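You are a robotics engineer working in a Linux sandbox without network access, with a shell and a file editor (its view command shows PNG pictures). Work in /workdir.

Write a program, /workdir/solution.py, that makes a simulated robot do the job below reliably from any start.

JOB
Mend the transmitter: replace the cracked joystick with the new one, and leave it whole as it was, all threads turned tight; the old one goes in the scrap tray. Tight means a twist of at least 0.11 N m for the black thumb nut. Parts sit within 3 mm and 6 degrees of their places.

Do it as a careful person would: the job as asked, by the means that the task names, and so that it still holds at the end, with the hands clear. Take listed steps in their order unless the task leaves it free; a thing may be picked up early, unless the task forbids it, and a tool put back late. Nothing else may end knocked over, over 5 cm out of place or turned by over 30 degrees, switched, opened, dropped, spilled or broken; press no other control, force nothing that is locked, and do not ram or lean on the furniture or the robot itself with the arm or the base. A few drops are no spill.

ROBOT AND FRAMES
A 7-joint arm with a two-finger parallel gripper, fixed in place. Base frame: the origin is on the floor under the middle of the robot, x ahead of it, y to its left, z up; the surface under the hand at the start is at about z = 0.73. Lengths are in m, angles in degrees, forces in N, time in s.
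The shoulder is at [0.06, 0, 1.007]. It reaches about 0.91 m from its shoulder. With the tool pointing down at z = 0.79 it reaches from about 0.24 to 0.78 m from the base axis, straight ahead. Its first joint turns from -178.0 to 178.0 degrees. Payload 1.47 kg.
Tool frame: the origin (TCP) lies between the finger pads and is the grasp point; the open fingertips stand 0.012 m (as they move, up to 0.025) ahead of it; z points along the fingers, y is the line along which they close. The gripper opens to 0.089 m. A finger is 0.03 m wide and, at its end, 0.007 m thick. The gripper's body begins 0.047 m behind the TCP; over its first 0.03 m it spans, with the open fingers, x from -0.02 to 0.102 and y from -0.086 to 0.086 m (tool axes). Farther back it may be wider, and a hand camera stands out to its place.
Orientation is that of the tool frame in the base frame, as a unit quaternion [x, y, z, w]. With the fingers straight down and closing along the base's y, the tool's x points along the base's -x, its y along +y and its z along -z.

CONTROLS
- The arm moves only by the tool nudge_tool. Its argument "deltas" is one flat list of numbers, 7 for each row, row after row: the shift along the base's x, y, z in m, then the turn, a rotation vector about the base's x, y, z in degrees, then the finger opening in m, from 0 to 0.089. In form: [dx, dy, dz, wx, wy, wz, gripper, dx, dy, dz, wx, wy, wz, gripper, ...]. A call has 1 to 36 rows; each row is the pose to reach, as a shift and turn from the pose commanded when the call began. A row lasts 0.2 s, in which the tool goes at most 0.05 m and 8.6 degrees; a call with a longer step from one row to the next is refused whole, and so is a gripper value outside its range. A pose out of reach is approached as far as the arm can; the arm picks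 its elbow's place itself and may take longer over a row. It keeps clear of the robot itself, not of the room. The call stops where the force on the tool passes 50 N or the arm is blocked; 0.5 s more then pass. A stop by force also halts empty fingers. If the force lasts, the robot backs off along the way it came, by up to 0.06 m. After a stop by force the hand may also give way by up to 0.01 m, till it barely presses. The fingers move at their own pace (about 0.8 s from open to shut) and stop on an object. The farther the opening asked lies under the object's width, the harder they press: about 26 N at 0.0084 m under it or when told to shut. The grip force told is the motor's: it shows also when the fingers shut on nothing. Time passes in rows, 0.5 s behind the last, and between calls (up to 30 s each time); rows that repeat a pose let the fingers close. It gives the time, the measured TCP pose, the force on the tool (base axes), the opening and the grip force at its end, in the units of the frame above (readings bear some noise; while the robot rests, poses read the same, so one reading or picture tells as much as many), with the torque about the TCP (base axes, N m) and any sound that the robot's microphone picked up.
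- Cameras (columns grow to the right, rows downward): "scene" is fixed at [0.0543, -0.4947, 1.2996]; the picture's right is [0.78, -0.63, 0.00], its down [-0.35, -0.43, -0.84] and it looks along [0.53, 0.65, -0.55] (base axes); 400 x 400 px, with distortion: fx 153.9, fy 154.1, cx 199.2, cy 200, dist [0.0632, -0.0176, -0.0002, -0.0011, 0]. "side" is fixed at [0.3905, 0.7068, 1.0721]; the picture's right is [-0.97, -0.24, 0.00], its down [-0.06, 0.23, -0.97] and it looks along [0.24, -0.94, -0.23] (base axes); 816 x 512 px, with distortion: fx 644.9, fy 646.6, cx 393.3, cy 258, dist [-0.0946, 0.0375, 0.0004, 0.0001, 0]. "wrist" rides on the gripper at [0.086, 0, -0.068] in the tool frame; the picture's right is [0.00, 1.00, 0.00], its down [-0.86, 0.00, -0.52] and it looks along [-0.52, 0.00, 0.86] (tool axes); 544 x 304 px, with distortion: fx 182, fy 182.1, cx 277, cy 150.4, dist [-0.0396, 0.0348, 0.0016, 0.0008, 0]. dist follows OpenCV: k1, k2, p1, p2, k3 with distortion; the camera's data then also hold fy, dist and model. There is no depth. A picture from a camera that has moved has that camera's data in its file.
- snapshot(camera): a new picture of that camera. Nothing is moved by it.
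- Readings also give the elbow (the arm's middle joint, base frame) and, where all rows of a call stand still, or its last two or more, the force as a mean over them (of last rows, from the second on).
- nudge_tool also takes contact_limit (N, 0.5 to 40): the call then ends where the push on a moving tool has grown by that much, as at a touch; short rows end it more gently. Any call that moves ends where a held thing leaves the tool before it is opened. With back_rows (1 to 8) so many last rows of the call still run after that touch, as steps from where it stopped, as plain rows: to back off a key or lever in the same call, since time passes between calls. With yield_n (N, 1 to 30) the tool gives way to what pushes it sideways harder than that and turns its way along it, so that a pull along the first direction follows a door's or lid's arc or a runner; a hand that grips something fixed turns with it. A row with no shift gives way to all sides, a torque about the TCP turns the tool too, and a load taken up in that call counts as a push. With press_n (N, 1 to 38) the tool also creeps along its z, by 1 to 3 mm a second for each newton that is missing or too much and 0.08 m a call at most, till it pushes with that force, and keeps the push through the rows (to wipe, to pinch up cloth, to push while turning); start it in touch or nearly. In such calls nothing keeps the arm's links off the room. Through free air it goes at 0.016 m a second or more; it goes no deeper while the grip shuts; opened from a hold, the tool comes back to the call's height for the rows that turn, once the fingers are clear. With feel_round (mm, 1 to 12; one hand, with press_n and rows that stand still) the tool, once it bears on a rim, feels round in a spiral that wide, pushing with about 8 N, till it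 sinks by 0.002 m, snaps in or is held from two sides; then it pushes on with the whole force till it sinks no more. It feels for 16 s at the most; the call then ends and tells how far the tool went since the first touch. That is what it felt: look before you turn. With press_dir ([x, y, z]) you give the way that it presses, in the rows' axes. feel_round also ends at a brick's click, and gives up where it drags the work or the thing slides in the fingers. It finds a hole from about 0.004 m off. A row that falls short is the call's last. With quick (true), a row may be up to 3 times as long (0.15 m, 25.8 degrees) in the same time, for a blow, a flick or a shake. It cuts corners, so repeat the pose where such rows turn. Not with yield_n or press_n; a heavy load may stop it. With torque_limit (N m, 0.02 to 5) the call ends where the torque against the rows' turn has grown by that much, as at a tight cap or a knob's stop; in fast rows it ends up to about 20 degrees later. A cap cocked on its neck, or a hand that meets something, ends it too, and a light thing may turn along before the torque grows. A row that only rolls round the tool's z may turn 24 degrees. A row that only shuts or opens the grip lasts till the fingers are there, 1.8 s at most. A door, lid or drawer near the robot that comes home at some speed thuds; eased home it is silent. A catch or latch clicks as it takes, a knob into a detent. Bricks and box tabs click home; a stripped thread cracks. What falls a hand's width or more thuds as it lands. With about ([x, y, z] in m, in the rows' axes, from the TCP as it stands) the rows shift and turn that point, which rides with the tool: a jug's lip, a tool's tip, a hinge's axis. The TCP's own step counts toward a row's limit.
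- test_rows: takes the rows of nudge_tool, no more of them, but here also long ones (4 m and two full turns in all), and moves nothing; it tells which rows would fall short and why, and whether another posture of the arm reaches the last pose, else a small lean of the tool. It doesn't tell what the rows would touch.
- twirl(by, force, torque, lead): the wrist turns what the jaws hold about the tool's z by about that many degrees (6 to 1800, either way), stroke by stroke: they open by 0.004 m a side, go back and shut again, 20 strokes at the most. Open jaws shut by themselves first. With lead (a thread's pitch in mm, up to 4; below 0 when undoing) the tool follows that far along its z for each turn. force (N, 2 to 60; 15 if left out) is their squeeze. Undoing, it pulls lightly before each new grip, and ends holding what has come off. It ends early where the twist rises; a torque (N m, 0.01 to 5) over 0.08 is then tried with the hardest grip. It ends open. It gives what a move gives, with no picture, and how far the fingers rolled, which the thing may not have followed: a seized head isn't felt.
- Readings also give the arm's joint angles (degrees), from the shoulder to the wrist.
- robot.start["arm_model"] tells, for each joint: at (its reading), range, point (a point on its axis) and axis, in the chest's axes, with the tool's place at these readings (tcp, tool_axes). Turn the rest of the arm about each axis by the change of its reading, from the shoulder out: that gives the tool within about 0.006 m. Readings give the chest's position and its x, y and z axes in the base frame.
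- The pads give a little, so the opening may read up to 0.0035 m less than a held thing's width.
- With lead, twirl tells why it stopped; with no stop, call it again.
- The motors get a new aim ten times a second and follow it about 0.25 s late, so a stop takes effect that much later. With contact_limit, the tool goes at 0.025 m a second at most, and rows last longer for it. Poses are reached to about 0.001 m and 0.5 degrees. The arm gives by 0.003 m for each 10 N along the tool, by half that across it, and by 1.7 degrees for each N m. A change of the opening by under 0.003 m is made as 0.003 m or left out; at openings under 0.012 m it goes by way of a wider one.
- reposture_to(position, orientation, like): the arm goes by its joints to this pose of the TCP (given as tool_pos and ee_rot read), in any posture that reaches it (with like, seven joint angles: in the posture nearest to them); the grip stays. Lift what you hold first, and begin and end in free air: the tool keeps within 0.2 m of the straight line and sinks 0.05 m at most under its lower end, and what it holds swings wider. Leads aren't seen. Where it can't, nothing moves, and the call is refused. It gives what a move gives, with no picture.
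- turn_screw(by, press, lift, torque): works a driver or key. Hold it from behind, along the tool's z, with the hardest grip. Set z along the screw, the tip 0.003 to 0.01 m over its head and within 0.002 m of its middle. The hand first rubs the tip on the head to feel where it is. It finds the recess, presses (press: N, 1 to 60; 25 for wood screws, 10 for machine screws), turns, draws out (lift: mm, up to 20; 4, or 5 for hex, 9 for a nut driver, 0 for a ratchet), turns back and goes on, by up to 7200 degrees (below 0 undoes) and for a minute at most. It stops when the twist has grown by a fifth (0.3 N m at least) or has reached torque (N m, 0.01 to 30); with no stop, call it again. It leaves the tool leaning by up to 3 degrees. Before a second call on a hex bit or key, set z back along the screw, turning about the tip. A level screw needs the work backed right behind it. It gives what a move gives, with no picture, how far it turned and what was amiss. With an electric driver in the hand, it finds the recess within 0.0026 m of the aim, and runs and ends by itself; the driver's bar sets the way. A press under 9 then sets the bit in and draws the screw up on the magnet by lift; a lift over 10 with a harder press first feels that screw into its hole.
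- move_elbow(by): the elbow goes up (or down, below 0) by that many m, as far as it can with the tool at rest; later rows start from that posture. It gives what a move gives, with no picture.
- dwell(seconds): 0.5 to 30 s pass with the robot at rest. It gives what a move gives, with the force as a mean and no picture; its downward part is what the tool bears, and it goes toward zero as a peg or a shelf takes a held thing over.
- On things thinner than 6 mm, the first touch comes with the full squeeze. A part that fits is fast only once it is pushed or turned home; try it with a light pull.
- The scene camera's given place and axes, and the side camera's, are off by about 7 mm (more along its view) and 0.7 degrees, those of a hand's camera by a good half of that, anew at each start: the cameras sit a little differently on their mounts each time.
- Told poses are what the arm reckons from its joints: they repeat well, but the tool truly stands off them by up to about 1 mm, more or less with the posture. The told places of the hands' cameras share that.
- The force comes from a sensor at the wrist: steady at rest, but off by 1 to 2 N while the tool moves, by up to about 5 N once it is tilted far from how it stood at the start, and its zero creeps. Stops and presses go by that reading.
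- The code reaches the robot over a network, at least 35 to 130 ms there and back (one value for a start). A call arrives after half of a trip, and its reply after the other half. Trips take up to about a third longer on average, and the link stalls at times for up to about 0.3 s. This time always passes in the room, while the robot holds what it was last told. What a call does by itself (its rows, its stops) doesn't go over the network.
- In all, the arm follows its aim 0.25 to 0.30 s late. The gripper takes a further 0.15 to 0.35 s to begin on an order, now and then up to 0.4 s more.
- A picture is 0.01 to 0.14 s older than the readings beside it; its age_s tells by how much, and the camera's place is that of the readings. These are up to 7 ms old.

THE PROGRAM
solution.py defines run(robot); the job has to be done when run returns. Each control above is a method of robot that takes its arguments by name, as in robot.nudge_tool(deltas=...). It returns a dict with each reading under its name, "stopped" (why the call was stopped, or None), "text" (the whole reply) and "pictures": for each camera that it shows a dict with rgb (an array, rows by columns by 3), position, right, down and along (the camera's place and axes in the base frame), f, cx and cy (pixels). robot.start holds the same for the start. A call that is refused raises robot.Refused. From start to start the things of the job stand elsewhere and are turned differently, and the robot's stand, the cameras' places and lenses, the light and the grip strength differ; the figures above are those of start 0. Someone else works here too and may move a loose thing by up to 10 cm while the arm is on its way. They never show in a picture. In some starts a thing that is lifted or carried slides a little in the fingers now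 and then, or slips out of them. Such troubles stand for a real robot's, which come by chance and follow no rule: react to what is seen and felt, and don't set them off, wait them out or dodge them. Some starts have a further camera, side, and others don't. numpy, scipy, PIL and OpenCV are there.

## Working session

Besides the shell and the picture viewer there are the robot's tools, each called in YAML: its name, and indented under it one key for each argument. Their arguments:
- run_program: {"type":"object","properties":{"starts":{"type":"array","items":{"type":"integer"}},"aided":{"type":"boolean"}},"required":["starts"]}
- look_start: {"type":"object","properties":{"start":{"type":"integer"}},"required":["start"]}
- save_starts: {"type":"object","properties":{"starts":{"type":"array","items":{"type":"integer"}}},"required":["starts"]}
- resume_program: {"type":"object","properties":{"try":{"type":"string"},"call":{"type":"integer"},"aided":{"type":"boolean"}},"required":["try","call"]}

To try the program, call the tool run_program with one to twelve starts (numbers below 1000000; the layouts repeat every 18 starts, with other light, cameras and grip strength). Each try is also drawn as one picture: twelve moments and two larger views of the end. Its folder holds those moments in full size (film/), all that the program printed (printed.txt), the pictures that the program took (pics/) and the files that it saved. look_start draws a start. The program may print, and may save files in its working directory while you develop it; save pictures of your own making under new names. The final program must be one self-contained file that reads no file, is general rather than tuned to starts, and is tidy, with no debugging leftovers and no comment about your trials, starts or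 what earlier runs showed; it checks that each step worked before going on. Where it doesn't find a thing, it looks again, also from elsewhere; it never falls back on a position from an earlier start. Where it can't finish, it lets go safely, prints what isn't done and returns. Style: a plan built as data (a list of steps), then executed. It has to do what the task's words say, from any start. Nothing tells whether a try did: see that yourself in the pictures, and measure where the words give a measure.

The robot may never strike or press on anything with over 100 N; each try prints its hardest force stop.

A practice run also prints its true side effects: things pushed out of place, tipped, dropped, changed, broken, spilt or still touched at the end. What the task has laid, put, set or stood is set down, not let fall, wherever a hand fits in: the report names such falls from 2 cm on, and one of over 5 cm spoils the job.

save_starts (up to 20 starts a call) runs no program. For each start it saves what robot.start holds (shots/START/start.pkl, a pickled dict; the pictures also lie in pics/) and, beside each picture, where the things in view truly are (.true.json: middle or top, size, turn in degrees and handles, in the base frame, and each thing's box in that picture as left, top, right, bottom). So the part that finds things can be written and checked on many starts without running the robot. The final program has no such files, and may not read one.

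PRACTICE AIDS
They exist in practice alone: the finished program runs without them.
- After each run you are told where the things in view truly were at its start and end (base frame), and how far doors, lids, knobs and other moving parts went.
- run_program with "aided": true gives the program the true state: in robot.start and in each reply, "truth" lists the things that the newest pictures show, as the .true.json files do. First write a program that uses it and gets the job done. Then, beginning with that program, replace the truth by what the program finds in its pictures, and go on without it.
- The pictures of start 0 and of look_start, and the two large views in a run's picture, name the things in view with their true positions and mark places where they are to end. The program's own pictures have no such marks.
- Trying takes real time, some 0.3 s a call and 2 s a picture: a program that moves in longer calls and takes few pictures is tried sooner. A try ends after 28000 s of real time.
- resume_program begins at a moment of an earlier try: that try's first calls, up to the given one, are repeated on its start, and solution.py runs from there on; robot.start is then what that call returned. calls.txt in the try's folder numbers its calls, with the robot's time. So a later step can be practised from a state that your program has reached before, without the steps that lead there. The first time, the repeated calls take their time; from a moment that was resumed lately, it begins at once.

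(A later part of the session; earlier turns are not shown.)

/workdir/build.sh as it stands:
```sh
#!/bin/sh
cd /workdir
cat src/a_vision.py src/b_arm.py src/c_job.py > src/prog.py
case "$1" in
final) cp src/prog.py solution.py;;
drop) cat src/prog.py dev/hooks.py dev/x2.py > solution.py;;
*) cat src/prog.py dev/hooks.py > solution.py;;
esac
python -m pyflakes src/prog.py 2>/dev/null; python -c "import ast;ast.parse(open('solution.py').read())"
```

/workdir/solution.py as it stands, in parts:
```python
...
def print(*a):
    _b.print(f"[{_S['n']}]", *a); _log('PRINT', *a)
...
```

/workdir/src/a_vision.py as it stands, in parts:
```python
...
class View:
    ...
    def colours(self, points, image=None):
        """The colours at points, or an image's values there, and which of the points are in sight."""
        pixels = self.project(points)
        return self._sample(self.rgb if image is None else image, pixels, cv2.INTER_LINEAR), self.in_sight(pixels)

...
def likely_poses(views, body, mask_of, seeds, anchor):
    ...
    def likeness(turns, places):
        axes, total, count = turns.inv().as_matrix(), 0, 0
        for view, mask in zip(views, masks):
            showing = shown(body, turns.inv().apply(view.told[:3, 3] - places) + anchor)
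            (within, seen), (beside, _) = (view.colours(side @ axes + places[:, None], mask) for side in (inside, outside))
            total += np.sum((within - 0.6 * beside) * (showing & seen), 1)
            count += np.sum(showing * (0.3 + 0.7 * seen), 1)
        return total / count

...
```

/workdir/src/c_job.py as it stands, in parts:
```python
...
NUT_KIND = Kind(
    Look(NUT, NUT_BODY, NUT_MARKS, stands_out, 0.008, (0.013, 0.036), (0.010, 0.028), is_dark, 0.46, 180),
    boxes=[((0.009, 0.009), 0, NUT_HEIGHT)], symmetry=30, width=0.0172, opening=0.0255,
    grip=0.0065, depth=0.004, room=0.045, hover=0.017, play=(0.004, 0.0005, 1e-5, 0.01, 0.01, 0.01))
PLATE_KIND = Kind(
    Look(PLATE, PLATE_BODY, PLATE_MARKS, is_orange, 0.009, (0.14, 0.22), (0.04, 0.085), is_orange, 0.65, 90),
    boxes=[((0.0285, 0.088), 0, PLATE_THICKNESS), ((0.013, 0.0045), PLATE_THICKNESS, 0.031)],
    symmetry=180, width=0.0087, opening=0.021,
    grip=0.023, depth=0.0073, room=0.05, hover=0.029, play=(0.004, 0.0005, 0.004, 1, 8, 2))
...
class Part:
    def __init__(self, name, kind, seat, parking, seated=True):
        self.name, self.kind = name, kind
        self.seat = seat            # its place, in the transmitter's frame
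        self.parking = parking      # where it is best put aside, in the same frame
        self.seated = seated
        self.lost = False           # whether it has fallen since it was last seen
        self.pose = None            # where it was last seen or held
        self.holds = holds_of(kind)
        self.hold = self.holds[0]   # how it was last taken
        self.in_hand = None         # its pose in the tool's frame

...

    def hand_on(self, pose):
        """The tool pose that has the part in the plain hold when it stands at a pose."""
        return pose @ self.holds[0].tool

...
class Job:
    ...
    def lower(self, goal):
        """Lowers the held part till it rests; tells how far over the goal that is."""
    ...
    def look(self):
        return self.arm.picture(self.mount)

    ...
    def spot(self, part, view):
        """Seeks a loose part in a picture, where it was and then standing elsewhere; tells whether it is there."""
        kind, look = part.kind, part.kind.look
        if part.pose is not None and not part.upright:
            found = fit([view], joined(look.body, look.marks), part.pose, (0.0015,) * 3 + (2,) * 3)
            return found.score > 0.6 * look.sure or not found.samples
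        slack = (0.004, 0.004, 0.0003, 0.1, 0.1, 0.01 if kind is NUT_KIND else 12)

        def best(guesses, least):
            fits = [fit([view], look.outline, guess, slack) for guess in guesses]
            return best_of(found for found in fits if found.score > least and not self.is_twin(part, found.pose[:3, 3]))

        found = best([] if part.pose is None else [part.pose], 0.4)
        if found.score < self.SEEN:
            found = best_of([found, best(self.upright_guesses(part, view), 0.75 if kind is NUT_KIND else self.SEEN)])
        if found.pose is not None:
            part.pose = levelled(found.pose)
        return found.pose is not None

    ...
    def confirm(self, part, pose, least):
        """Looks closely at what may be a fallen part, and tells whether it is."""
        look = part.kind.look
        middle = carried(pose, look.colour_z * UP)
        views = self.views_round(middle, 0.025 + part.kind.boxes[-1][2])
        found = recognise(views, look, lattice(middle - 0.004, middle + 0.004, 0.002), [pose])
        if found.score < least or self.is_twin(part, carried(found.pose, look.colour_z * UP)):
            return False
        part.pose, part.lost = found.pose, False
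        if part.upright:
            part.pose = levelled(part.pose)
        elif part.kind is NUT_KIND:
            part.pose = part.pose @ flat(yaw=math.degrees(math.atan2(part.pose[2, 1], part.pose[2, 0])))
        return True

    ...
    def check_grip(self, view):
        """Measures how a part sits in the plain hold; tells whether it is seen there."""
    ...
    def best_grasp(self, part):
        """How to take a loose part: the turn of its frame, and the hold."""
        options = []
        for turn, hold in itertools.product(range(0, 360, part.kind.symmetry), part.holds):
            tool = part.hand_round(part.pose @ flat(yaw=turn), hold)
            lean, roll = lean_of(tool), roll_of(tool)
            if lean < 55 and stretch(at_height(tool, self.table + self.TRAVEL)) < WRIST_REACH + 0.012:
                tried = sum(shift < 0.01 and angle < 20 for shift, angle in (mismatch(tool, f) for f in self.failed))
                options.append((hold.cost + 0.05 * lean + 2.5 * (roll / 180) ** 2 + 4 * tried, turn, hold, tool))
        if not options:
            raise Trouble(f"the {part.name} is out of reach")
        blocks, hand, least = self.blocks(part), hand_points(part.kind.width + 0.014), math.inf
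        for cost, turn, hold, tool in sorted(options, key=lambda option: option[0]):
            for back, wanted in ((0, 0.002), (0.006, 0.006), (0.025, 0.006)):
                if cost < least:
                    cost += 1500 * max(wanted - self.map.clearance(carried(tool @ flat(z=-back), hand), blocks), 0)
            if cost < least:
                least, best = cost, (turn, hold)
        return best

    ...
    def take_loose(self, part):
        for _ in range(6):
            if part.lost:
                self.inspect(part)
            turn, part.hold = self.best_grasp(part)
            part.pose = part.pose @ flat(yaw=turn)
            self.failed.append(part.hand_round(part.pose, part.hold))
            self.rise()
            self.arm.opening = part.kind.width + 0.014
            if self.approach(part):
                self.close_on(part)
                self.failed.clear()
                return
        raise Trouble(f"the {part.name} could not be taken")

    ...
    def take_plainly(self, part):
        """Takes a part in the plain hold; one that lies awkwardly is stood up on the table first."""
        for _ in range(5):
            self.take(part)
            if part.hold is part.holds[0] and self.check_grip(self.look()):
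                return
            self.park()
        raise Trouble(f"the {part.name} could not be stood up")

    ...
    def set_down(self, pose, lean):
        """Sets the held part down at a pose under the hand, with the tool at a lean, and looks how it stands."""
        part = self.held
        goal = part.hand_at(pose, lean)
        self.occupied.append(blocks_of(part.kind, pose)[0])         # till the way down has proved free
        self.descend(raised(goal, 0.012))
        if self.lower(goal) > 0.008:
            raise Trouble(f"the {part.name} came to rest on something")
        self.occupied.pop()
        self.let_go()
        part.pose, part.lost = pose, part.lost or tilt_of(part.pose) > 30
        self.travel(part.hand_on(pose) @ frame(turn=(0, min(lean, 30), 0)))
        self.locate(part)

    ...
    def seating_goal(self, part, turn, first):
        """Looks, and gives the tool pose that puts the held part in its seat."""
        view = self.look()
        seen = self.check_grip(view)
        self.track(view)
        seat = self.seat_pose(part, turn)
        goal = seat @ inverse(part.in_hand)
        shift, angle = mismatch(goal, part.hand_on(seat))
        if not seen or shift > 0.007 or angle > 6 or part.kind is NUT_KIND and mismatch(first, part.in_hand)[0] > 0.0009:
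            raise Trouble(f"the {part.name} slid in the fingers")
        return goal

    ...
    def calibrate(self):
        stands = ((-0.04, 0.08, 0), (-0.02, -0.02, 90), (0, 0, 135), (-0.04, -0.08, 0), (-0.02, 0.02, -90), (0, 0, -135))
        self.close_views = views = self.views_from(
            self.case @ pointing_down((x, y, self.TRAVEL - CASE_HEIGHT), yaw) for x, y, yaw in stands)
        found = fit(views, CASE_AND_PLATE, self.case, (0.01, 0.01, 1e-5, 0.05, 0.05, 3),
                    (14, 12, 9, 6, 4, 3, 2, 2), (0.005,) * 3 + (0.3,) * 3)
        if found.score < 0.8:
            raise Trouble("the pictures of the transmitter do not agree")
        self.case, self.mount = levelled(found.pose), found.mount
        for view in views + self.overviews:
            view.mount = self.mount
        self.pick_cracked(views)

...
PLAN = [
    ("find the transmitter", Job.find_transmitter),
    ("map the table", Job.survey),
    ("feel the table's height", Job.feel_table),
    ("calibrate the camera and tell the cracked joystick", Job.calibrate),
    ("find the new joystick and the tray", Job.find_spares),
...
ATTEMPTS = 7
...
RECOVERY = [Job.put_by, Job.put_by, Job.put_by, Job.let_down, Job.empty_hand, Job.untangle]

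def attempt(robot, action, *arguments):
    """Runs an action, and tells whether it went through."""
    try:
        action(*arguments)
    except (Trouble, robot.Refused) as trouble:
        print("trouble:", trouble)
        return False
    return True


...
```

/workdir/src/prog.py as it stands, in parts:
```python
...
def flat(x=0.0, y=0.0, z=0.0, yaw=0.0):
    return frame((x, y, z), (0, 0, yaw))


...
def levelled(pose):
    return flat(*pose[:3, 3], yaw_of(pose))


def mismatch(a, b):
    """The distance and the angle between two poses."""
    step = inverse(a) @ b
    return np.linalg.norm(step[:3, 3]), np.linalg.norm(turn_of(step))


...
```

View /workdir/v/q1.png

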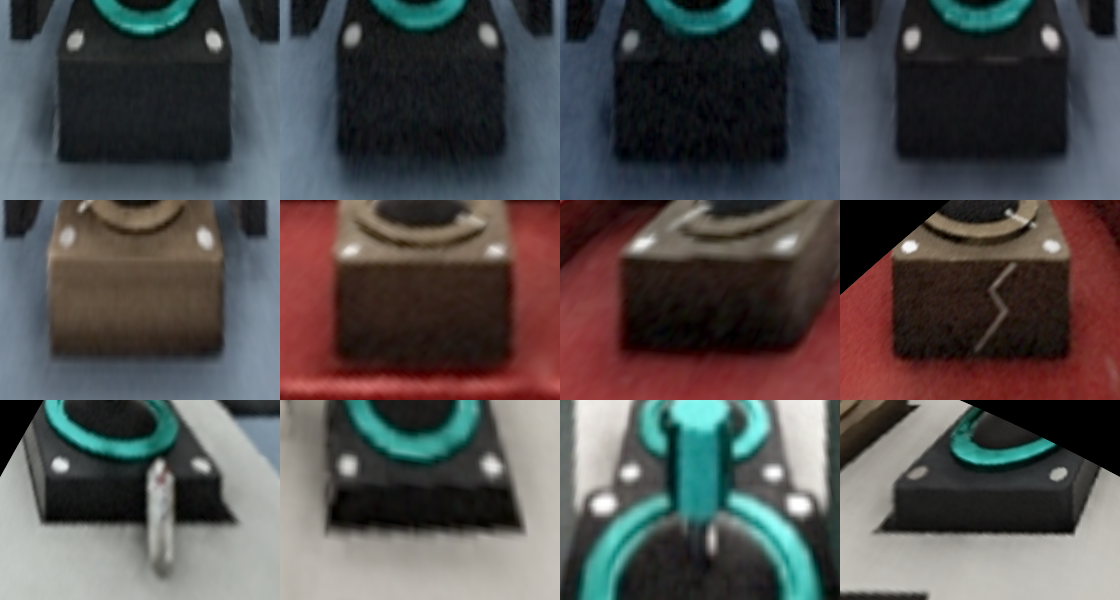

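```bash
cd /workdir; python - <<'E'
def sub(f, a, b, n=1):
    s=open(f).read(); assert s.count(a)==n, (f, a, s.count(a)); open(f,'w').write(s.replace(a,b))
C='src/c_job.py'
sub(C, '''        self.pose = None            # where it was last seen or held
''', '''        self.pose = None            # where it was last seen or held
        self.turn = 0               # how far its frame was turned in it, to suit the grasps
''')
sub(C, '''    def hand_on(self, pose):''', '''    def seen_at(self, pose):
        """Takes on the pose that looks like the one seen, and is turned least from the last."""
        alike = [pose @ flat(yaw=turn) for turn in range(0, 360, self.kind.symmetry)]
        self.pose = pose if self.pose is None else min(alike, key=lambda other: mismatch(self.pose, other)[1])

    def is_reversed(self, turn=0):
        """Whether the plate, taken with a further turn of its frame, would go back the other way round."""
        return self.kind is PLATE_KIND and (self.turn + turn) % 360 != 0

    def hand_on(self, pose):''')
sub(C, '''            part.pose = levelled(found.pose)
        return found.pose is not None''', '''            part.seen_at(levelled(found.pose))
        return found.pose is not None''')
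sub(C, '''        part.pose, part.lost = found.pose, False
''', '''        part.seen_at(found.pose)
        part.lost = False
''')
sub(C, '''                options.append((hold.cost + 0.05 * lean + 2.5 * (roll / 180) ** 2 + 4 * tried, turn, hold, tool))''',
'''                cost = hold.cost + 0.05 * lean + 2.5 * (roll / 180) ** 2 + 4 * tried + 3 * part.is_reversed(turn)
                options.append((cost, turn, hold, tool))''')
sub(C, '''            part.pose = part.pose @ flat(yaw=turn)
            self.failed''', '''            part.pose, part.turn = part.pose @ flat(yaw=turn), part.turn + turn
            self.failed''')
sub(C, '''            if part.hold is part.holds[0] and self.check_grip(self.look()):''', '''            if part.hold is part.holds[0] and not part.is_reversed() and self.check_grip(self.look()):''')
sub(C, '''        if self.lower(goal) > 0.008:''', '''        if self.lower(goal) > (0.008 if part.hold is part.holds[0] else 0.013):''')
E
grep -n "part.pose" src/c_job.py | cut -c1-150
```

```text
170:        return self.seat_pose(part) if part.seated else part.pose
340:        if part.pose is not None and not part.upright:
341:            found = fit([view], joined(look.body, look.marks), part.pose, (0.0015,) * 3 + (2,) * 3)
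349:        found = best([] if part.pose is None else [part.pose], 0.4)
430:            part.pose = levelled(part.pose)
432:            part.pose = part.pose @ flat(yaw=math.degrees(math.atan2(part.pose[2, 1], part.pose[2, 0])))
450:            part.pose, part.in_hand = found.pose, inverse(view.tool) @ found.pose
459:            tool = part.hand_round(part.pose @ flat(yaw=turn), hold)
479:            return part.hand_round(part.pose, part.hold) @ flat(z=-back)
482:            before = part.pose
484:            shift, angle = mismatch(before, part.pose)
502:            part.pose, part.turn = part.pose @ flat(yaw=turn), part.turn + turn
503:            self.failed.append(part.hand_round(part.pose, part.hold))
518:        part.pose = self.arm.pose @ part.in_hand
540:        part.pose, part.hold = self.seat_pose(part, turn), part.holds[0]
541:        goal = raised(part.hand_on(part.pose), 0.0015 * (part.kind is NUT_KIND))
630:        part.pose, part.lost = pose, part.lost or tilt_of(part.pose) > 30
772:        if (part.seated or not part.upright or part.pose[2, 3] > self.table + 0.002
872:            part.pose, part.lost = self.arm.pose @ part.in_hand, not part.seated
```

```bash
cd /workdir; ./build.sh final; cat > v/lint.py <<'E'
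import ast,re,collections,builtins
s=open('solution.py').read(); t=ast.parse(s)
for i,l in enumerate(s.split('\n'),1):
    if len(l)>120 or l!=l.rstrip(): print(i,len(l),l.strip()[:110])
words=collections.Counter(re.findall(r'[A-Za-z_]\w*',re.sub(r'#.*|"""[\s\S]*?"""','',s)))
names=set()
for n in ast.walk(t):
    if isinstance(n,(ast.FunctionDef,ast.ClassDef)): names.add(n.name)
    if isinstance(n,ast.Name) and isinstance(n.ctx,ast.Store): names.add(n.id)
    if isinstance(n,ast.Attribute) and isinstance(n.ctx,ast.Store): names.add(n.attr)
    if isinstance(n,ast.alias): names.add(n.asname or n.name)
    if isinstance(n,ast.arg): names.add(n.arg)
print('once:',[n for n in names if words[n]<2])
print('undefined:',{n.id for n in ast.walk(t) if isinstance(n,ast.Name) and n.id not in names and not hasattr(builtins,n.id)})
for f in ast.walk(t):
    if isinstance(f,ast.FunctionDef):
        st={n.id for n in ast.walk(f) if isinstance(n,ast.Name) and isinstance(n.ctx,ast.Store)}|{a.arg for a in f.args.args}
        ld={n.id for n in ast.walk(f) if isinstance(n,ast.Name) and isinstance(n.ctx,ast.Load)}
        if st-ld-{'_','self'}: print(f.name,'unused',st-ld-{'_','self'})
E
python v/lint.py; wc -l solution.py
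```

```text
465 123 (within, seen), (beside, _) = (view.colours(side @ axes + places[:, None], mask) for side in (inside, outside)
1389 121 if not seen or shift > 0.007 or angle > 6 or part.kind is NUT_KIND and mismatch(first, part.in_hand)[0] > 0.00
1458 121 stands = ((-0.04, 0.08, 0), (-0.02, -0.02, 90), (0, 0, 135), (-0.04, -0.08, 0), (-0.02, 0.02, -90), (0, 0, -13
once: ['title']
undefined: {'trouble'}
run unused {'title'}
1642 solution.py
```

```bash
cd /workdir; python - <<'E'
def sub(f, a, b, n=1):
    s=open(f).read(); assert s.count(a)==n, (f, a, s.count(a)); open(f,'w').write(s.replace(a,b))
A='src/a_vision.py'; C='src/c_job.py'
sub(A, '''            (within, seen), (beside, _) = (view.colours(side @ axes + places[:, None], mask) for side in (inside, outside))
''', '''            within, seen = view.colours(inside @ axes + places[:, None], mask)
            beside, _ = view.colours(outside @ axes + places[:, None], mask)
''')
sub(C, '''        if not seen or shift > 0.007 or angle > 6 or part.kind is NUT_KIND and mismatch(first, part.in_hand)[0] > 0.0009:
''', '''        nut_slid = part.kind is NUT_KIND and mismatch(first, part.in_hand)[0] > 0.0009
        if not seen or shift > 0.007 or angle > 6 or nut_slid:
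''')
sub(C, '''        stands = ((-0.04, 0.08, 0), (-0.02, -0.02, 90), (0, 0, 135), (-0.04, -0.08, 0), (-0.02, 0.02, -90), (0, 0, -135))
''', '''        stands = ((-0.04, 0.08, 0), (-0.02, -0.02, 90), (0, 0, 135),
                  (-0.04, -0.08, 0), (-0.02, 0.02, -90), (0, 0, -135))
''')
s=open(C).read()
s=s[:s.index('def attempt(robot')]+'''def attempt(robot, title, action, *arguments):
    """Runs an action, and tells whether it went through."""
    try:
        action(*arguments)
    except (Trouble, robot.Refused) as trouble:
        print(f"{title}: {trouble}")
        return False
    return True


def run(robot):
    job = Job(robot)
    for index, (title, action, *arguments) in enumerate(PLAN):
        for _ in range(ATTEMPTS):
            if attempt(robot, title, action, job, *arguments):
                break
            for remedy in RECOVERY:
                attempt(robot, "recover", remedy, job)
        else:
            print("not done:", "; ".join(step[0] for step in PLAN[index:]))
            return
    print("done: the transmitter is mended")
'''
open(C,'w').write(s)
E
./build.sh final; python v/lint.py; cp -r src src_v4; cat runs/0[23]*/log.txt | grep -io "\(sound\|heard\).*" | cut -c1-60 | sed 's/[0-9.]\+//g' | sort | uniq -c | sort -rn | head
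```

```text
once: []
undefined: {'trouble'}
      3 heard: thud
```

run_program:
  starts: [101,102,103,104,105,106,107,108,109]

```text
start 101: the program ran to its end; ended at 1001 s after 245 calls; force stops 0; side effects: none; picture: runs/032_start101/film.png
truly, at the start (base frame, m): new joystick middle [0.499, -0.217, 0.758], turned -120.0 degrees; joystick middle [0.476, -0.545, 0.782], turned -135.0 degrees; orange face plate middle [0.503, -0.518, 0.785], turned -135.0 degrees; black thumb nut middle [0.556, -0.465, 0.789], turned -135.0 degrees; black thumb nut middle [0.45, -0.571, 0.789], turned -135.0 degrees; cracked joystick middle [0.53, -0.491, 0.782], turned -135.0 degrees; scrap tray inside top [0.235, -0.648, 0.733], turned -117.0 degrees
truly, at the end (base frame, m): new joystick middle [0.531, -0.491, 0.782], turned -46.0 degrees; joystick middle [0.476, -0.544, 0.782], turned -136.0 degrees; orange face plate middle [0.503, -0.518, 0.785], turned -136.0 degrees; black thumb nut middle [0.557, -0.465, 0.789], turned 59.0 degrees; black thumb nut middle [0.45, -0.57, 0.789], turned -131.0 degrees; cracked joystick middle [0.24, -0.638, 0.761], turned 63.0 degrees; scrap tray inside top [0.235, -0.647, 0.733], turned -117.0 degrees; grey transmitter middle [0.499, -0.514, 0.765], turned -136.0 degrees; scrap tray middle [0.235, -0.647, 0.742], turned -117.0 degrees
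the left nut bears a twist of 0.18 N m
the right nut bears a twist of 0.19 N m
done: the transmitter is mended

start 102: the program ran to its end; ended at 986 s after 234 calls; force stops 0; side effects: none; picture: runs/032_start102/film.png
truly, at the start (base frame, m): new joystick middle [0.657, 0.227, 0.758], turned 131.0 degrees; joystick middle [0.622, -0.098, 0.782], turned -90.0 degrees; orange face plate middle [0.622, -0.06, 0.785], turned -90.0 degrees; black thumb nut middle [0.622, 0.015, 0.789], turned -90.0 degrees; black thumb nut middle [0.622, -0.135, 0.789], turned -90.0 degrees; cracked joystick middle [0.622, -0.022, 0.782], turned -90.0 degrees; scrap tray inside top [0.632, -0.298, 0.733], turned -77.0 degrees; scrap tray middle [0.632, -0.298, 0.742], turned -77.0 degrees; grey transmitter middle [0.616, -0.06, 0.765], turned -90.0 degrees
truly, at the end (base frame, m): new joystick middle [0.622, -0.022, 0.782], turned 180.0 degrees; joystick middle [0.621, -0.098, 0.782], turned -91.0 degrees; orange face plate middle [0.621, -0.06, 0.785], turned -91.0 degrees; black thumb nut middle [0.623, 0.015, 0.789], turned 53.0 degrees; black thumb nut middle [0.621, -0.135, 0.789], turned 119.0 degrees; cracked joystick middle [0.629, -0.299, 0.761], turned -167.0 degrees; scrap tray inside top [0.632, -0.298, 0.733], turned -77.0 degrees; grey transmitter middle [0.616, -0.06, 0.765], turned -91.0 degrees; transmitter leaflet middle [0.849, -0.145, 0.863], turned -80.0 degrees; scrap tray middle [0.632, -0.298, 0.742], turned -77.0 degrees
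the left nut bears a twist of 0.21 N m
the right nut bears a twist of 0.19 N m
done: the transmitter is mended

start 103: the program ran to its end; ended at 979 s after 245 calls; force stops 0; side effects: none; picture: runs/032_start103/film.png
truly, at the start (base frame, m): new joystick middle [0.623, 0.221, 0.758], turned -126.0 degrees; joystick middle [0.622, 0.002, 0.782], turned -90.0 degrees; orange face plate middle [0.622, 0.04, 0.785], turned -90.0 degrees; black thumb nut middle [0.622, 0.115, 0.789], turned -90.0 degrees; black thumb nut middle [0.622, -0.035, 0.789], turned -90.0 degrees; cracked joystick middle [0.622, 0.078, 0.782], turned -90.0 degrees; scrap tray inside top [0.645, -0.173, 0.733], turned -68.0 degrees; scrap tray middle [0.645, -0.173, 0.742], turned -68.0 degrees; grey transmitter middle [0.616, 0.04, 0.765], turned -90.0 degrees
truly, at the end (base frame, m): new joystick middle [0.623, 0.078, 0.782], turned -90.0 degrees; joystick middle [0.621, 0.002, 0.782], turned -90.0 degrees; orange face plate middle [0.622, 0.04, 0.785], turned -91.0 degrees; black thumb nut middle [0.623, 0.115, 0.789], turned 83.0 degrees; black thumb nut middle [0.621, -0.035, 0.789], turned 102.0 degrees; cracked joystick middle [0.641, -0.174, 0.761], turned -157.0 degrees; scrap tray inside top [0.645, -0.173, 0.733], turned -68.0 degrees; grey transmitter middle [0.616, 0.04, 0.765], turned -91.0 degrees; transmitter leaflet middle [0.89, -0.014, 0.863], turned -85.0 degrees; scrap tray middle [0.645, -0.173, 0.742], turned -68.0 degrees
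the left nut bears a twist of 0.18 N m
the right nut bears a twist of 0.19 N m
done: the transmitter is mended

start 104: the program ran to its end; ended at 997 s after 235 calls; force stops 0; side effects: none; picture: runs/032_start104/film.png
truly, at the start (base frame, m): new joystick middle [0.46, 0.116, 0.758], turned 12.0 degrees; joystick middle [0.622, -0.098, 0.782], turned -90.0 degrees; orange face plate middle [0.622, -0.06, 0.785], turned -90.0 degrees; black thumb nut middle [0.622, 0.015, 0.789], turned -90.0 degrees; black thumb nut middle [0.622, -0.135, 0.789], turned -90.0 degrees; cracked joystick middle [0.622, -0.022, 0.782], turned -90.0 degrees; scrap tray inside top [0.682, -0.315, 0.733], turned -66.0 degrees
truly, at the end (base frame, m): new joystick middle [0.623, -0.023, 0.782], turned 89.0 degrees; joystick middle [0.621, -0.099, 0.782], turned -91.0 degrees; orange face plate middle [0.622, -0.061, 0.785], turned -91.0 degrees; black thumb nut middle [0.623, 0.015, 0.789], turned 105.0 degrees; black thumb nut middle [0.621, -0.135, 0.789], turned 121.0 degrees; cracked joystick middle [0.674, -0.297, 0.761], turned 114.0 degrees; scrap tray inside top [0.682, -0.315, 0.733], turned -66.0 degrees; grey transmitter middle [0.616, -0.06, 0.765], turned -91.0 degrees; transmitter leaflet middle [0.886, -0.048, 0.863], turned -89.0 degrees; scrap tray middle [0.682, -0.315, 0.742], turned -66.0 degrees
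the left nut bears a twist of 0.22 N m
the right nut bears a twist of 0.18 N m
done: the transmitter is mended

start 105: the program ran to its end; ended at 972 s after 239 calls; force stops 0; side effects: none; picture: runs/032_start105/film.png
truly, at the start (base frame, m): new joystick middle [0.428, 0.149, 0.758], turned -52.0 degrees; joystick middle [0.622, -0.048, 0.782], turned -90.0 degrees; orange face plate middle [0.622, -0.01, 0.785], turned -90.0 degrees; black thumb nut middle [0.622, 0.065, 0.789], turned -90.0 degrees; black thumb nut middle [0.622, -0.085, 0.789], turned -90.0 degrees; cracked joystick middle [0.622, 0.028, 0.782], turned -90.0 degrees; scrap tray inside top [0.617, -0.26, 0.733], turned -111.0 degrees; scrap tray middle [0.617, -0.26, 0.742], turned -111.0 degrees
truly, at the end (base frame, m): new joystick middle [0.623, 0.028, 0.782], turned -1.0 degrees; joystick middle [0.621, -0.047, 0.782], turned -91.0 degrees; orange face plate middle [0.622, -0.009, 0.785], turned -91.0 degrees; black thumb nut middle [0.623, 0.065, 0.789], turned 108.0 degrees; black thumb nut middle [0.621, -0.085, 0.789], turned 93.0 degrees; cracked joystick middle [0.614, -0.259, 0.761], turned 159.0 degrees; scrap tray inside top [0.617, -0.26, 0.733], turned -111.0 degrees; grey transmitter middle [0.616, -0.01, 0.765], turned -91.0 degrees; transmitter leaflet middle [0.883, 0.08, 0.863], turned -101.0 degrees; scrap tray middle [0.617, -0.26, 0.742], turned -111.0 degrees
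the left nut bears a twist of 0.18 N m
the right nut bears a twist of 0.18 N m
done: the transmitter is mended

start 106: the program ran to its end; ended at 991 s after 232 calls; force stops 0; side effects: none; picture: runs/032_start106/film.png
truly, at the start (base frame, m): new joystick middle [0.676, 0.097, 0.758], turned 84.0 degrees; joystick middle [0.622, -0.098, 0.782], turned -90.0 degrees; orange face plate middle [0.622, -0.06, 0.785], turned -90.0 degrees; black thumb nut middle [0.622, 0.015, 0.789], turned -90.0 degrees; black thumb nut middle [0.622, -0.135, 0.789], turned -90.0 degrees; cracked joystick middle [0.622, -0.022, 0.782], turned -90.0 degrees; scrap tray inside top [0.682, -0.314, 0.733], turned -89.0 degrees; grey transmitter middle [0.616, -0.06, 0.765], turned -90.0 degrees
truly, at the end (base frame, m): new joystick middle [0.623, -0.022, 0.782], turned 179.0 degrees; joystick middle [0.621, -0.097, 0.782], turned -91.0 degrees; orange face plate middle [0.622, -0.06, 0.785], turned -91.0 degrees; black thumb nut middle [0.623, 0.015, 0.789], turned 106.0 degrees; black thumb nut middle [0.621, -0.135, 0.789], turned 117.0 degrees; cracked joystick middle [0.661, -0.314, 0.761], turned -179.0 degrees; scrap tray inside top [0.682, -0.314, 0.733], turned -89.0 degrees; grey transmitter middle [0.616, -0.06, 0.765], turned -91.0 degrees; transmitter leaflet middle [0.877, -0.138, 0.863], turned -92.0 degrees; scrap tray middle [0.682, -0.314, 0.742], turned -89.0 degrees
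the left nut bears a twist of 0.18 N m
the right nut bears a twist of 0.21 N m
done: the transmitter is mended

start 107: the program ran to its end; ended at 1083 s after 292 calls; force stops 0; side effects: none; picture: runs/032_start107/film.png
truly, at the start (base frame, m): new joystick middle [0.639, -0.453, 0.758], turned -118.0 degrees; joystick middle [0.441, -0.509, 0.782], turned -135.0 degrees; orange face plate middle [0.468, -0.482, 0.785], turned -135.0 degrees; black thumb nut middle [0.521, -0.429, 0.789], turned -135.0 degrees; black thumb nut middle [0.415, -0.535, 0.789], turned -135.0 degrees; cracked joystick middle [0.495, -0.455, 0.782], turned -135.0 degrees; scrap tray inside top [0.343, -0.662, 0.733], turned -162.0 degrees; grey transmitter middle [0.464, -0.478, 0.765], turned -135.0 degrees
truly, at the end (base frame, m): new joystick middle [0.495, -0.456, 0.782], turned 44.0 degrees; joystick middle [0.441, -0.508, 0.782], turned -136.0 degrees; orange face plate middle [0.468, -0.483, 0.785], turned -136.0 degrees; black thumb nut middle [0.522, -0.43, 0.789], turned 56.0 degrees; black thumb nut middle [0.414, -0.535, 0.789], turned 74.0 degrees; cracked joystick middle [0.337, -0.642, 0.761], turned 107.0 degrees; scrap tray inside top [0.343, -0.662, 0.733], turned -162.0 degrees; grey transmitter middle [0.464, -0.478, 0.765], turned -136.0 degrees; scrap tray middle [0.343, -0.662, 0.742], turned -162.0 degrees; transmitter leaflet middle [0.687, -0.63, 0.863], turned -140.0 degrees
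fit the new joystick: the part slipped out of the fingers
the left nut bears a twist of 0.18 N m
the right nut bears a twist of 0.22 N m
done: the transmitter is mended

start 108: the program ran to its end; ended at 1010 s after 278 calls; force stops 0; side effects: none; picture: runs/032_start108/film.png
truly, at the start (base frame, m): new joystick middle [0.68, 0.195, 0.758], turned 114.0 degrees; joystick middle [0.622, -0.048, 0.782], turned -90.0 degrees; orange face plate middle [0.622, -0.01, 0.785], turned -90.0 degrees; black thumb nut middle [0.622, 0.065, 0.789], turned -90.0 degrees; black thumb nut middle [0.622, -0.085, 0.789], turned -90.0 degrees; cracked joystick middle [0.622, 0.028, 0.782], turned -90.0 degrees; scrap tray inside top [0.585, -0.265, 0.733], turned -95.0 degrees; scrap tray middle [0.585, -0.265, 0.742], turned -95.0 degrees
truly, at the end (base frame, m): new joystick middle [0.623, 0.028, 0.782], turned -91.0 degrees; joystick middle [0.621, -0.048, 0.782], turned -90.0 degrees; orange face plate middle [0.622, -0.01, 0.785], turned -91.0 degrees; black thumb nut middle [0.623, 0.065, 0.789], turned 112.0 degrees; black thumb nut middle [0.621, -0.085, 0.789], turned 92.0 degrees; cracked joystick middle [0.584, -0.265, 0.761], turned 174.0 degrees; scrap tray inside top [0.585, -0.265, 0.733], turned -95.0 degrees; grey transmitter middle [0.616, -0.01, 0.765], turned -91.0 degrees; transmitter leaflet middle [0.851, -0.013, 0.863], turned -90.0 degrees; scrap tray middle [0.585, -0.265, 0.742], turned -95.0 degrees
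the left nut bears a twist of 0.21 N m
the right nut bears a twist of 0.16 N m
done: the transmitter is mended

start 109: the program ran to its end; ended at 1038 s after 283 calls; force stops 0; side effects: none; picture: runs/032_start109/film.png
truly, at the start (base frame, m): new joystick middle [0.596, -0.192, 0.758], turned 15.0 degrees; joystick middle [0.441, -0.509, 0.782], turned -135.0 degrees; orange face plate middle [0.468, -0.482, 0.785], turned -135.0 degrees; black thumb nut middle [0.521, -0.429, 0.789], turned -135.0 degrees; black thumb nut middle [0.415, -0.535, 0.789], turned -135.0 degrees; cracked joystick middle [0.495, -0.455, 0.782], turned -135.0 degrees; scrap tray inside top [0.293, -0.672, 0.733], turned -122.0 degrees; grey transmitter middle [0.464, -0.478, 0.765], turned -135.0 degrees; scrap tray middle [0.293, -0.672, 0.742], turned -122.0 degrees
truly, at the end (base frame, m): new joystick middle [0.495, -0.456, 0.782], turned 44.0 degrees; joystick middle [0.441, -0.509, 0.782], turned -136.0 degrees; orange face plate middle [0.468, -0.482, 0.785], turned -135.0 degrees; black thumb nut middle [0.522, -0.43, 0.789], turned 59.0 degrees; black thumb nut middle [0.414, -0.535, 0.789], turned 48.0 degrees; cracked joystick middle [0.276, -0.661, 0.761], turned 148.0 degrees; scrap tray inside top [0.293, -0.672, 0.733], turned -122.0 degrees; grey transmitter middle [0.464, -0.478, 0.765], turned -136.0 degrees; transmitter leaflet middle [0.708, -0.595, 0.863], turned -143.0 degrees; scrap tray middle [0.293, -0.672, 0.742], turned -122.0 degrees
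screw the left nut on: the left nut slid in the fingers
screw the right nut on: the right nut slid in the fingers
the left nut bears a twist of 0.18 N m
the right nut bears a twist of 0.18 N m
done: the transmitter is mended
```

View /workdir/runs/032_start107/film.png

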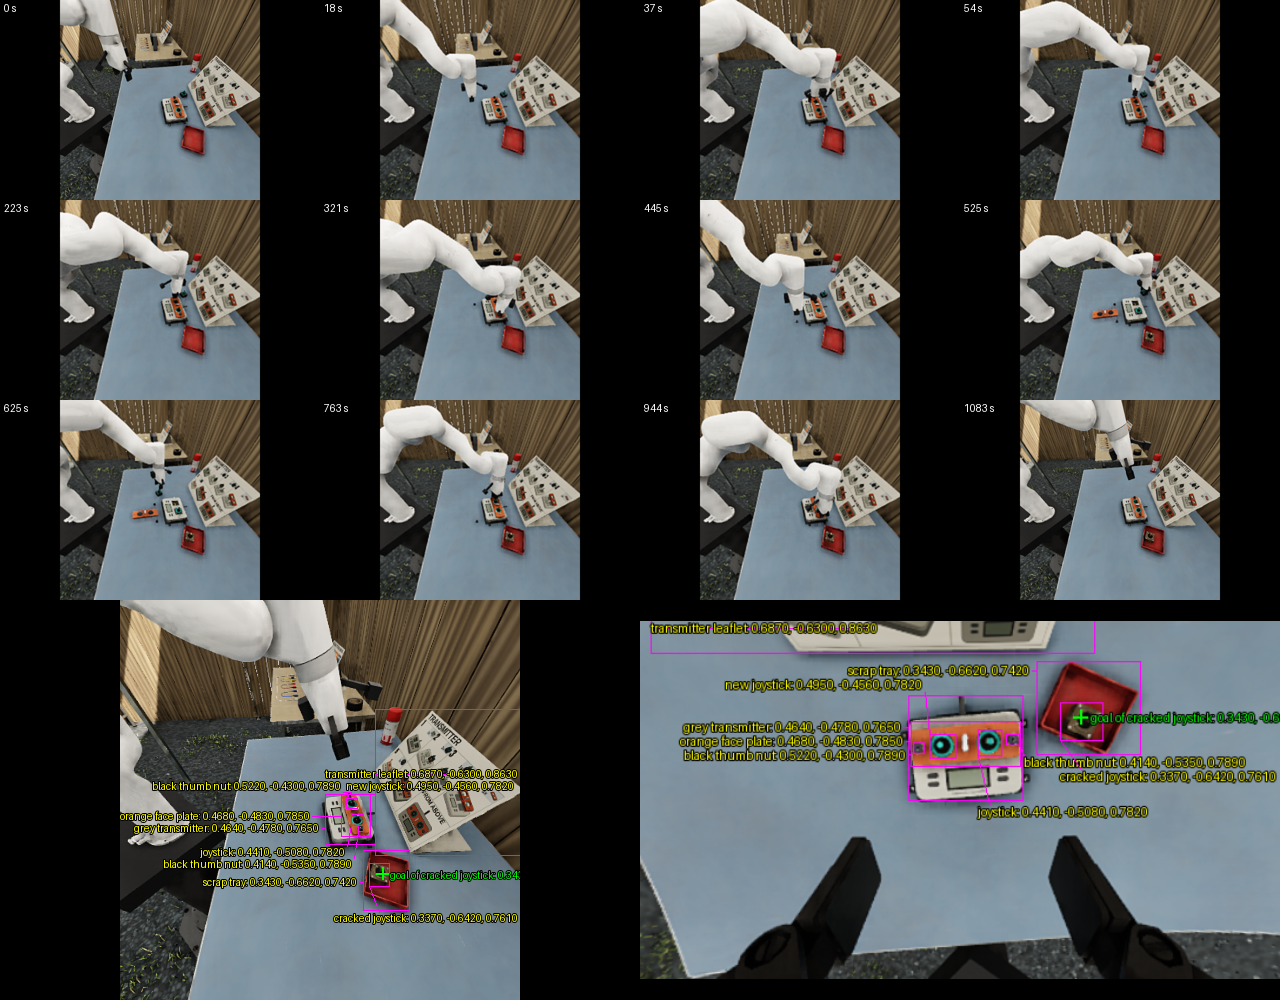

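run_program:
  starts: [110,111,112,113,114,115,116,117,118]

```text
start 110: the program ran to its end; ended at 1004 s after 249 calls; force stops 0; side effects: none; picture: runs/033_start110/film.png
truly, at the start (base frame, m): new joystick middle [0.765, -0.304, 0.758], turned -97.0 degrees; joystick middle [0.583, -0.439, 0.782], turned -135.0 degrees; orange face plate middle [0.609, -0.412, 0.785], turned -135.0 degrees; black thumb nut middle [0.662, -0.359, 0.789], turned -135.0 degrees; black thumb nut middle [0.556, -0.465, 0.789], turned -135.0 degrees; cracked joystick middle [0.636, -0.385, 0.782], turned -135.0 degrees; scrap tray inside top [0.353, -0.549, 0.733], turned -145.0 degrees; grey transmitter middle [0.605, -0.407, 0.765], turned -135.0 degrees
truly, at the end (base frame, m): new joystick middle [0.637, -0.386, 0.782], turned 45.0 degrees; joystick middle [0.582, -0.438, 0.782], turned -136.0 degrees; orange face plate middle [0.609, -0.411, 0.785], turned -135.0 degrees; black thumb nut middle [0.663, -0.359, 0.789], turned 44.0 degrees; black thumb nut middle [0.556, -0.464, 0.789], turned 61.0 degrees; cracked joystick middle [0.352, -0.545, 0.761], turned 125.0 degrees; scrap tray inside top [0.353, -0.549, 0.733], turned -145.0 degrees; grey transmitter middle [0.605, -0.407, 0.765], turned -136.0 degrees; scrap tray middle [0.353, -0.549, 0.742], turned -145.0 degrees; transmitter leaflet middle [0.764, -0.565, 0.863], turned -137.0 degrees
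the left nut bears a twist of 0.18 N m
the right nut bears a twist of 0.18 N m
done: the transmitter is mended

start 111: the program ran to its end; ended at 1101 s after 307 calls; force stops 0; side effects: none; picture: runs/033_start111/film.png
truly, at the start (base frame, m): new joystick middle [0.711, -0.179, 0.758], turned -110.0 degrees; joystick middle [0.547, -0.403, 0.782], turned -135.0 degrees; orange face plate middle [0.574, -0.376, 0.785], turned -135.0 degrees; black thumb nut middle [0.627, -0.323, 0.789], turned -135.0 degrees; black thumb nut middle [0.521, -0.429, 0.789], turned -135.0 degrees; cracked joystick middle [0.601, -0.349, 0.782], turned -135.0 degrees; scrap tray inside top [0.353, -0.447, 0.733], turned -159.0 degrees; scrap tray middle [0.353, -0.447, 0.742], turned -159.0 degrees
truly, at the end (base frame, m): new joystick middle [0.601, -0.35, 0.782], turned -46.0 degrees; joystick middle [0.547, -0.402, 0.782], turned -136.0 degrees; orange face plate middle [0.575, -0.376, 0.785], turned -136.0 degrees; black thumb nut middle [0.628, -0.324, 0.789], turned 31.0 degrees; black thumb nut middle [0.52, -0.429, 0.789], turned 60.0 degrees; cracked joystick middle [0.353, -0.444, 0.761], turned 111.0 degrees; scrap tray inside top [0.353, -0.447, 0.733], turned -159.0 degrees; grey transmitter middle [0.57, -0.372, 0.765], turned -136.0 degrees; scrap tray middle [0.353, -0.447, 0.742], turned -159.0 degrees; transmitter leaflet middle [0.816, -0.517, 0.863], turned -138.0 degrees
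take the left nut off: the part slipped out of the fingers
put the cracked joystick in the tray: the part slipped out of the fingers
the left nut bears a twist of 0.19 N m
the right nut bears a twist of 0.19 N m
done: the transmitter is mended

start 112: the program ran to its end; ended at 976 s after 238 calls; force stops 0; side effects: none; picture: runs/033_start112/film.png
truly, at the start (base frame, m): new joystick middle [0.636, 0.402, 0.758], turned -155.0 degrees; joystick middle [0.622, 0.052, 0.782], turned -90.0 degrees; orange face plate middle [0.622, 0.09, 0.785], turned -90.0 degrees; black thumb nut middle [0.622, 0.165, 0.789], turned -90.0 degrees; black thumb nut middle [0.622, 0.015, 0.789], turned -90.0 degrees; cracked joystick middle [0.622, 0.128, 0.782], turned -90.0 degrees; scrap tray inside top [0.499, -0.105, 0.733], turned -108.0 degrees; scrap tray middle [0.499, -0.105, 0.742], turned -108.0 degrees
truly, at the end (base frame, m): new joystick middle [0.623, 0.128, 0.782], turned -91.0 degrees; joystick middle [0.621, 0.052, 0.782], turned -91.0 degrees; orange face plate middle [0.622, 0.09, 0.785], turned -91.0 degrees; black thumb nut middle [0.623, 0.165, 0.789], turned 85.0 degrees; black thumb nut middle [0.621, 0.015, 0.789], turned 103.0 degrees; cracked joystick middle [0.497, -0.104, 0.761], turned 162.0 degrees; scrap tray inside top [0.499, -0.105, 0.733], turned -108.0 degrees; grey transmitter middle [0.616, 0.09, 0.765], turned -91.0 degrees; transmitter leaflet middle [0.838, 0.131, 0.863], turned -89.0 degrees; scrap tray middle [0.499, -0.105, 0.742], turned -108.0 degrees
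the left nut bears a twist of 0.19 N m
the right nut bears a twist of 0.18 N m
done: the transmitter is mended

start 113: the program ran to its end; ended at 959 s after 232 calls; force stops 0; side effects: none; picture: runs/033_start113/film.png
truly, at the start (base frame, m): new joystick middle [0.515, 0.095, 0.758], turned 169.0 degrees; joystick middle [0.622, -0.098, 0.782], turned -90.0 degrees; orange face plate middle [0.622, -0.06, 0.785], turned -90.0 degrees; black thumb nut middle [0.622, 0.015, 0.789], turned -90.0 degrees; black thumb nut middle [0.622, -0.135, 0.789], turned -90.0 degrees; cracked joystick middle [0.622, -0.022, 0.782], turned -90.0 degrees; scrap tray inside top [0.56, -0.37, 0.733], turned -119.0 degrees; scrap tray middle [0.56, -0.37, 0.742], turned -119.0 degrees; grey transmitter middle [0.616, -0.06, 0.765], turned -90.0 degrees
truly, at the end (base frame, m): new joystick middle [0.623, -0.023, 0.782], turned -91.0 degrees; joystick middle [0.621, -0.098, 0.782], turned -91.0 degrees; orange face plate middle [0.622, -0.06, 0.785], turned -91.0 degrees; black thumb nut middle [0.623, 0.015, 0.789], turned 106.0 degrees; black thumb nut middle [0.621, -0.135, 0.789], turned 117.0 degrees; cracked joystick middle [0.557, -0.369, 0.761], turned 151.0 degrees; scrap tray inside top [0.56, -0.37, 0.733], turned -119.0 degrees; grey transmitter middle [0.616, -0.06, 0.765], turned -91.0 degrees; transmitter leaflet middle [0.871, -0.175, 0.863], turned -77.0 degrees; scrap tray middle [0.56, -0.37, 0.742], turned -119.0 degrees
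the left nut bears a twist of 0.19 N m
the right nut bears a twist of 0.18 N m
done: the transmitter is mended

start 114: the program ran to its end; ended at 968 s after 234 calls; force stops 0; side effects: none; picture: runs/033_start114/film.png
truly, at the start (base frame, m): new joystick middle [0.675, -0.3, 0.758], turned -116.0 degrees; joystick middle [0.441, -0.509, 0.782], turned -135.0 degrees; orange face plate middle [0.468, -0.482, 0.785], turned -135.0 degrees; black thumb nut middle [0.521, -0.429, 0.789], turned -135.0 degrees; black thumb nut middle [0.415, -0.535, 0.789], turned -135.0 degrees; cracked joystick middle [0.495, -0.455, 0.782], turned -135.0 degrees; scrap tray inside top [0.333, -0.644, 0.733], turned -123.0 degrees; grey transmitter middle [0.464, -0.478, 0.765], turned -135.0 degrees; scrap tray middle [0.333, -0.644, 0.742], turned -123.0 degrees
truly, at the end (base frame, m): new joystick middle [0.496, -0.455, 0.782], turned -45.0 degrees; joystick middle [0.441, -0.508, 0.782], turned -135.0 degrees; orange face plate middle [0.468, -0.482, 0.785], turned -136.0 degrees; black thumb nut middle [0.521, -0.43, 0.789], turned 58.0 degrees; black thumb nut middle [0.414, -0.535, 0.789], turned 75.0 degrees; cracked joystick middle [0.317, -0.633, 0.761], turned 147.0 degrees; scrap tray inside top [0.333, -0.644, 0.733], turned -123.0 degrees; grey transmitter middle [0.464, -0.478, 0.765], turned -135.0 degrees; scrap tray middle [0.333, -0.644, 0.742], turned -123.0 degrees; transmitter leaflet middle [0.664, -0.638, 0.863], turned -121.0 degrees
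the left nut bears a twist of 0.20 N m
the right nut bears a twist of 0.25 N m
done: the transmitter is mended

start 115: the program ran to its end; ended at 1019 s after 297 calls; force stops 0; side effects: none; picture: runs/033_start115/film.png
truly, at the start (base frame, m): new joystick middle [0.54, 0.266, 0.758], turned -17.0 degrees; joystick middle [0.622, 0.052, 0.782], turned -90.0 degrees; orange face plate middle [0.622, 0.09, 0.785], turned -90.0 degrees; black thumb nut middle [0.622, 0.165, 0.789], turned -90.0 degrees; black thumb nut middle [0.622, 0.015, 0.789], turned -90.0 degrees; cracked joystick middle [0.622, 0.128, 0.782], turned -90.0 degrees; scrap tray inside top [0.562, -0.142, 0.733], turned -87.0 degrees
truly, at the end (base frame, m): new joystick middle [0.622, 0.128, 0.782], turned 0.0 degrees; joystick middle [0.622, 0.052, 0.782], turned -91.0 degrees; orange face plate middle [0.622, 0.09, 0.785], turned -91.0 degrees; black thumb nut middle [0.623, 0.165, 0.789], turned 89.0 degrees; black thumb nut middle [0.621, 0.015, 0.789], turned 103.0 degrees; cracked joystick middle [0.56, -0.142, 0.761], turned -177.0 degrees; scrap tray inside top [0.562, -0.142, 0.733], turned -87.0 degrees; grey transmitter middle [0.616, 0.09, 0.765], turned -91.0 degrees; transmitter leaflet middle [0.898, 0.083, 0.863], turned -94.0 degrees; scrap tray middle [0.562, -0.142, 0.742], turned -87.0 degrees
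the left nut bears a twist of 0.17 N m
the right nut bears a twist of 0.15 N m
done: the transmitter is mended

start 116: the program ran to its end; ended at 988 s after 257 calls; force stops 0; side effects: none; picture: runs/033_start116/film.png
truly, at the start (base frame, m): new joystick middle [0.678, -0.358, 0.758], turned -99.0 degrees; joystick middle [0.512, -0.509, 0.782], turned -135.0 degrees; orange face plate middle [0.539, -0.482, 0.785], turned -135.0 degrees; black thumb nut middle [0.592, -0.429, 0.789], turned -135.0 degrees; black thumb nut middle [0.486, -0.535, 0.789], turned -135.0 degrees; cracked joystick middle [0.566, -0.455, 0.782], turned -135.0 degrees; scrap tray inside top [0.354, -0.612, 0.733], turned -115.0 degrees; grey transmitter middle [0.535, -0.478, 0.765], turned -135.0 degrees; scrap tray middle [0.354, -0.612, 0.742], turned -115.0 degrees
truly, at the end (base frame, m): new joystick middle [0.566, -0.456, 0.782], turned 45.0 degrees; joystick middle [0.512, -0.508, 0.782], turned -136.0 degrees; orange face plate middle [0.539, -0.482, 0.785], turned -135.0 degrees; black thumb nut middle [0.592, -0.43, 0.789], turned 62.0 degrees; black thumb nut middle [0.485, -0.535, 0.789], turned 50.0 degrees; cracked joystick middle [0.338, -0.604, 0.761], turned 155.0 degrees; scrap tray inside top [0.354, -0.612, 0.733], turned -115.0 degrees; grey transmitter middle [0.534, -0.478, 0.765], turned -136.0 degrees; scrap tray middle [0.354, -0.612, 0.742], turned -115.0 degrees; transmitter leaflet middle [0.782, -0.573, 0.863], turned -136.0 degrees
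the left nut bears a twist of 0.19 N m
the right nut bears a twist of 0.22 N m
done: the transmitter is mended

start 117: the program ran to its end; ended at 971 s after 237 calls; force stops 0; side effects: none; picture: runs/033_start117/film.png
truly, at the start (base frame, m): new joystick middle [0.513, -0.289, 0.758], turned 171.0 degrees; joystick middle [0.441, -0.509, 0.782], turned -135.0 degrees; orange face plate middle [0.468, -0.482, 0.785], turned -135.0 degrees; black thumb nut middle [0.521, -0.429, 0.789], turned -135.0 degrees; black thumb nut middle [0.415, -0.535, 0.789], turned -135.0 degrees; cracked joystick middle [0.495, -0.455, 0.782], turned -135.0 degrees; scrap tray inside top [0.25, -0.704, 0.733], turned -135.0 degrees; grey transmitter middle [0.464, -0.478, 0.765], turned -135.0 degrees
truly, at the end (base frame, m): new joystick middle [0.495, -0.456, 0.782], turned -136.0 degrees; joystick middle [0.441, -0.509, 0.782], turned -136.0 degrees; orange face plate middle [0.468, -0.482, 0.785], turned -136.0 degrees; black thumb nut middle [0.521, -0.43, 0.789], turned 62.0 degrees; black thumb nut middle [0.414, -0.535, 0.789], turned -120.0 degrees; cracked joystick middle [0.237, -0.69, 0.761], turned 135.0 degrees; scrap tray inside top [0.25, -0.704, 0.733], turned -135.0 degrees; grey transmitter middle [0.464, -0.478, 0.765], turned -136.0 degrees; transmitter leaflet middle [0.561, -0.712, 0.863], turned -140.0 degrees
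the left nut bears a twist of 0.22 N m
the right nut bears a twist of 0.18 N m
done: the transmitter is mended

start 118: the program ran to its end; ended at 982 s after 239 calls; force stops 0; side effects: none; picture: runs/033_start118/film.png
truly, at the start (base frame, m): new joystick middle [0.531, 0.114, 0.758], turned 134.0 degrees; joystick middle [0.622, -0.098, 0.782], turned -90.0 degrees; orange face plate middle [0.622, -0.06, 0.785], turned -90.0 degrees; black thumb nut middle [0.622, 0.015, 0.789], turned -90.0 degrees; black thumb nut middle [0.622, -0.135, 0.789], turned -90.0 degrees; cracked joystick middle [0.622, -0.022, 0.782], turned -90.0 degrees; scrap tray inside top [0.622, -0.329, 0.733], turned -71.0 degrees; grey transmitter middle [0.616, -0.06, 0.765], turned -90.0 degrees
truly, at the end (base frame, m): new joystick middle [0.622, -0.022, 0.782], turned 180.0 degrees; joystick middle [0.621, -0.098, 0.782], turned -91.0 degrees; orange face plate middle [0.622, -0.06, 0.785], turned -91.0 degrees; black thumb nut middle [0.623, 0.015, 0.789], turned 107.0 degrees; black thumb nut middle [0.621, -0.135, 0.789], turned 118.0 degrees; cracked joystick middle [0.622, -0.328, 0.761], turned 108.0 degrees; scrap tray inside top [0.622, -0.329, 0.733], turned -71.0 degrees; grey transmitter middle [0.616, -0.06, 0.765], turned -91.0 degrees; transmitter leaflet middle [0.82, -0.081, 0.863], turned -88.0 degrees; scrap tray middle [0.622, -0.329, 0.742], turned -71.0 degrees
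the left nut bears a twist of 0.18 N m
the right nut bears a twist of 0.21 N m
done: the transmitter is mended
```

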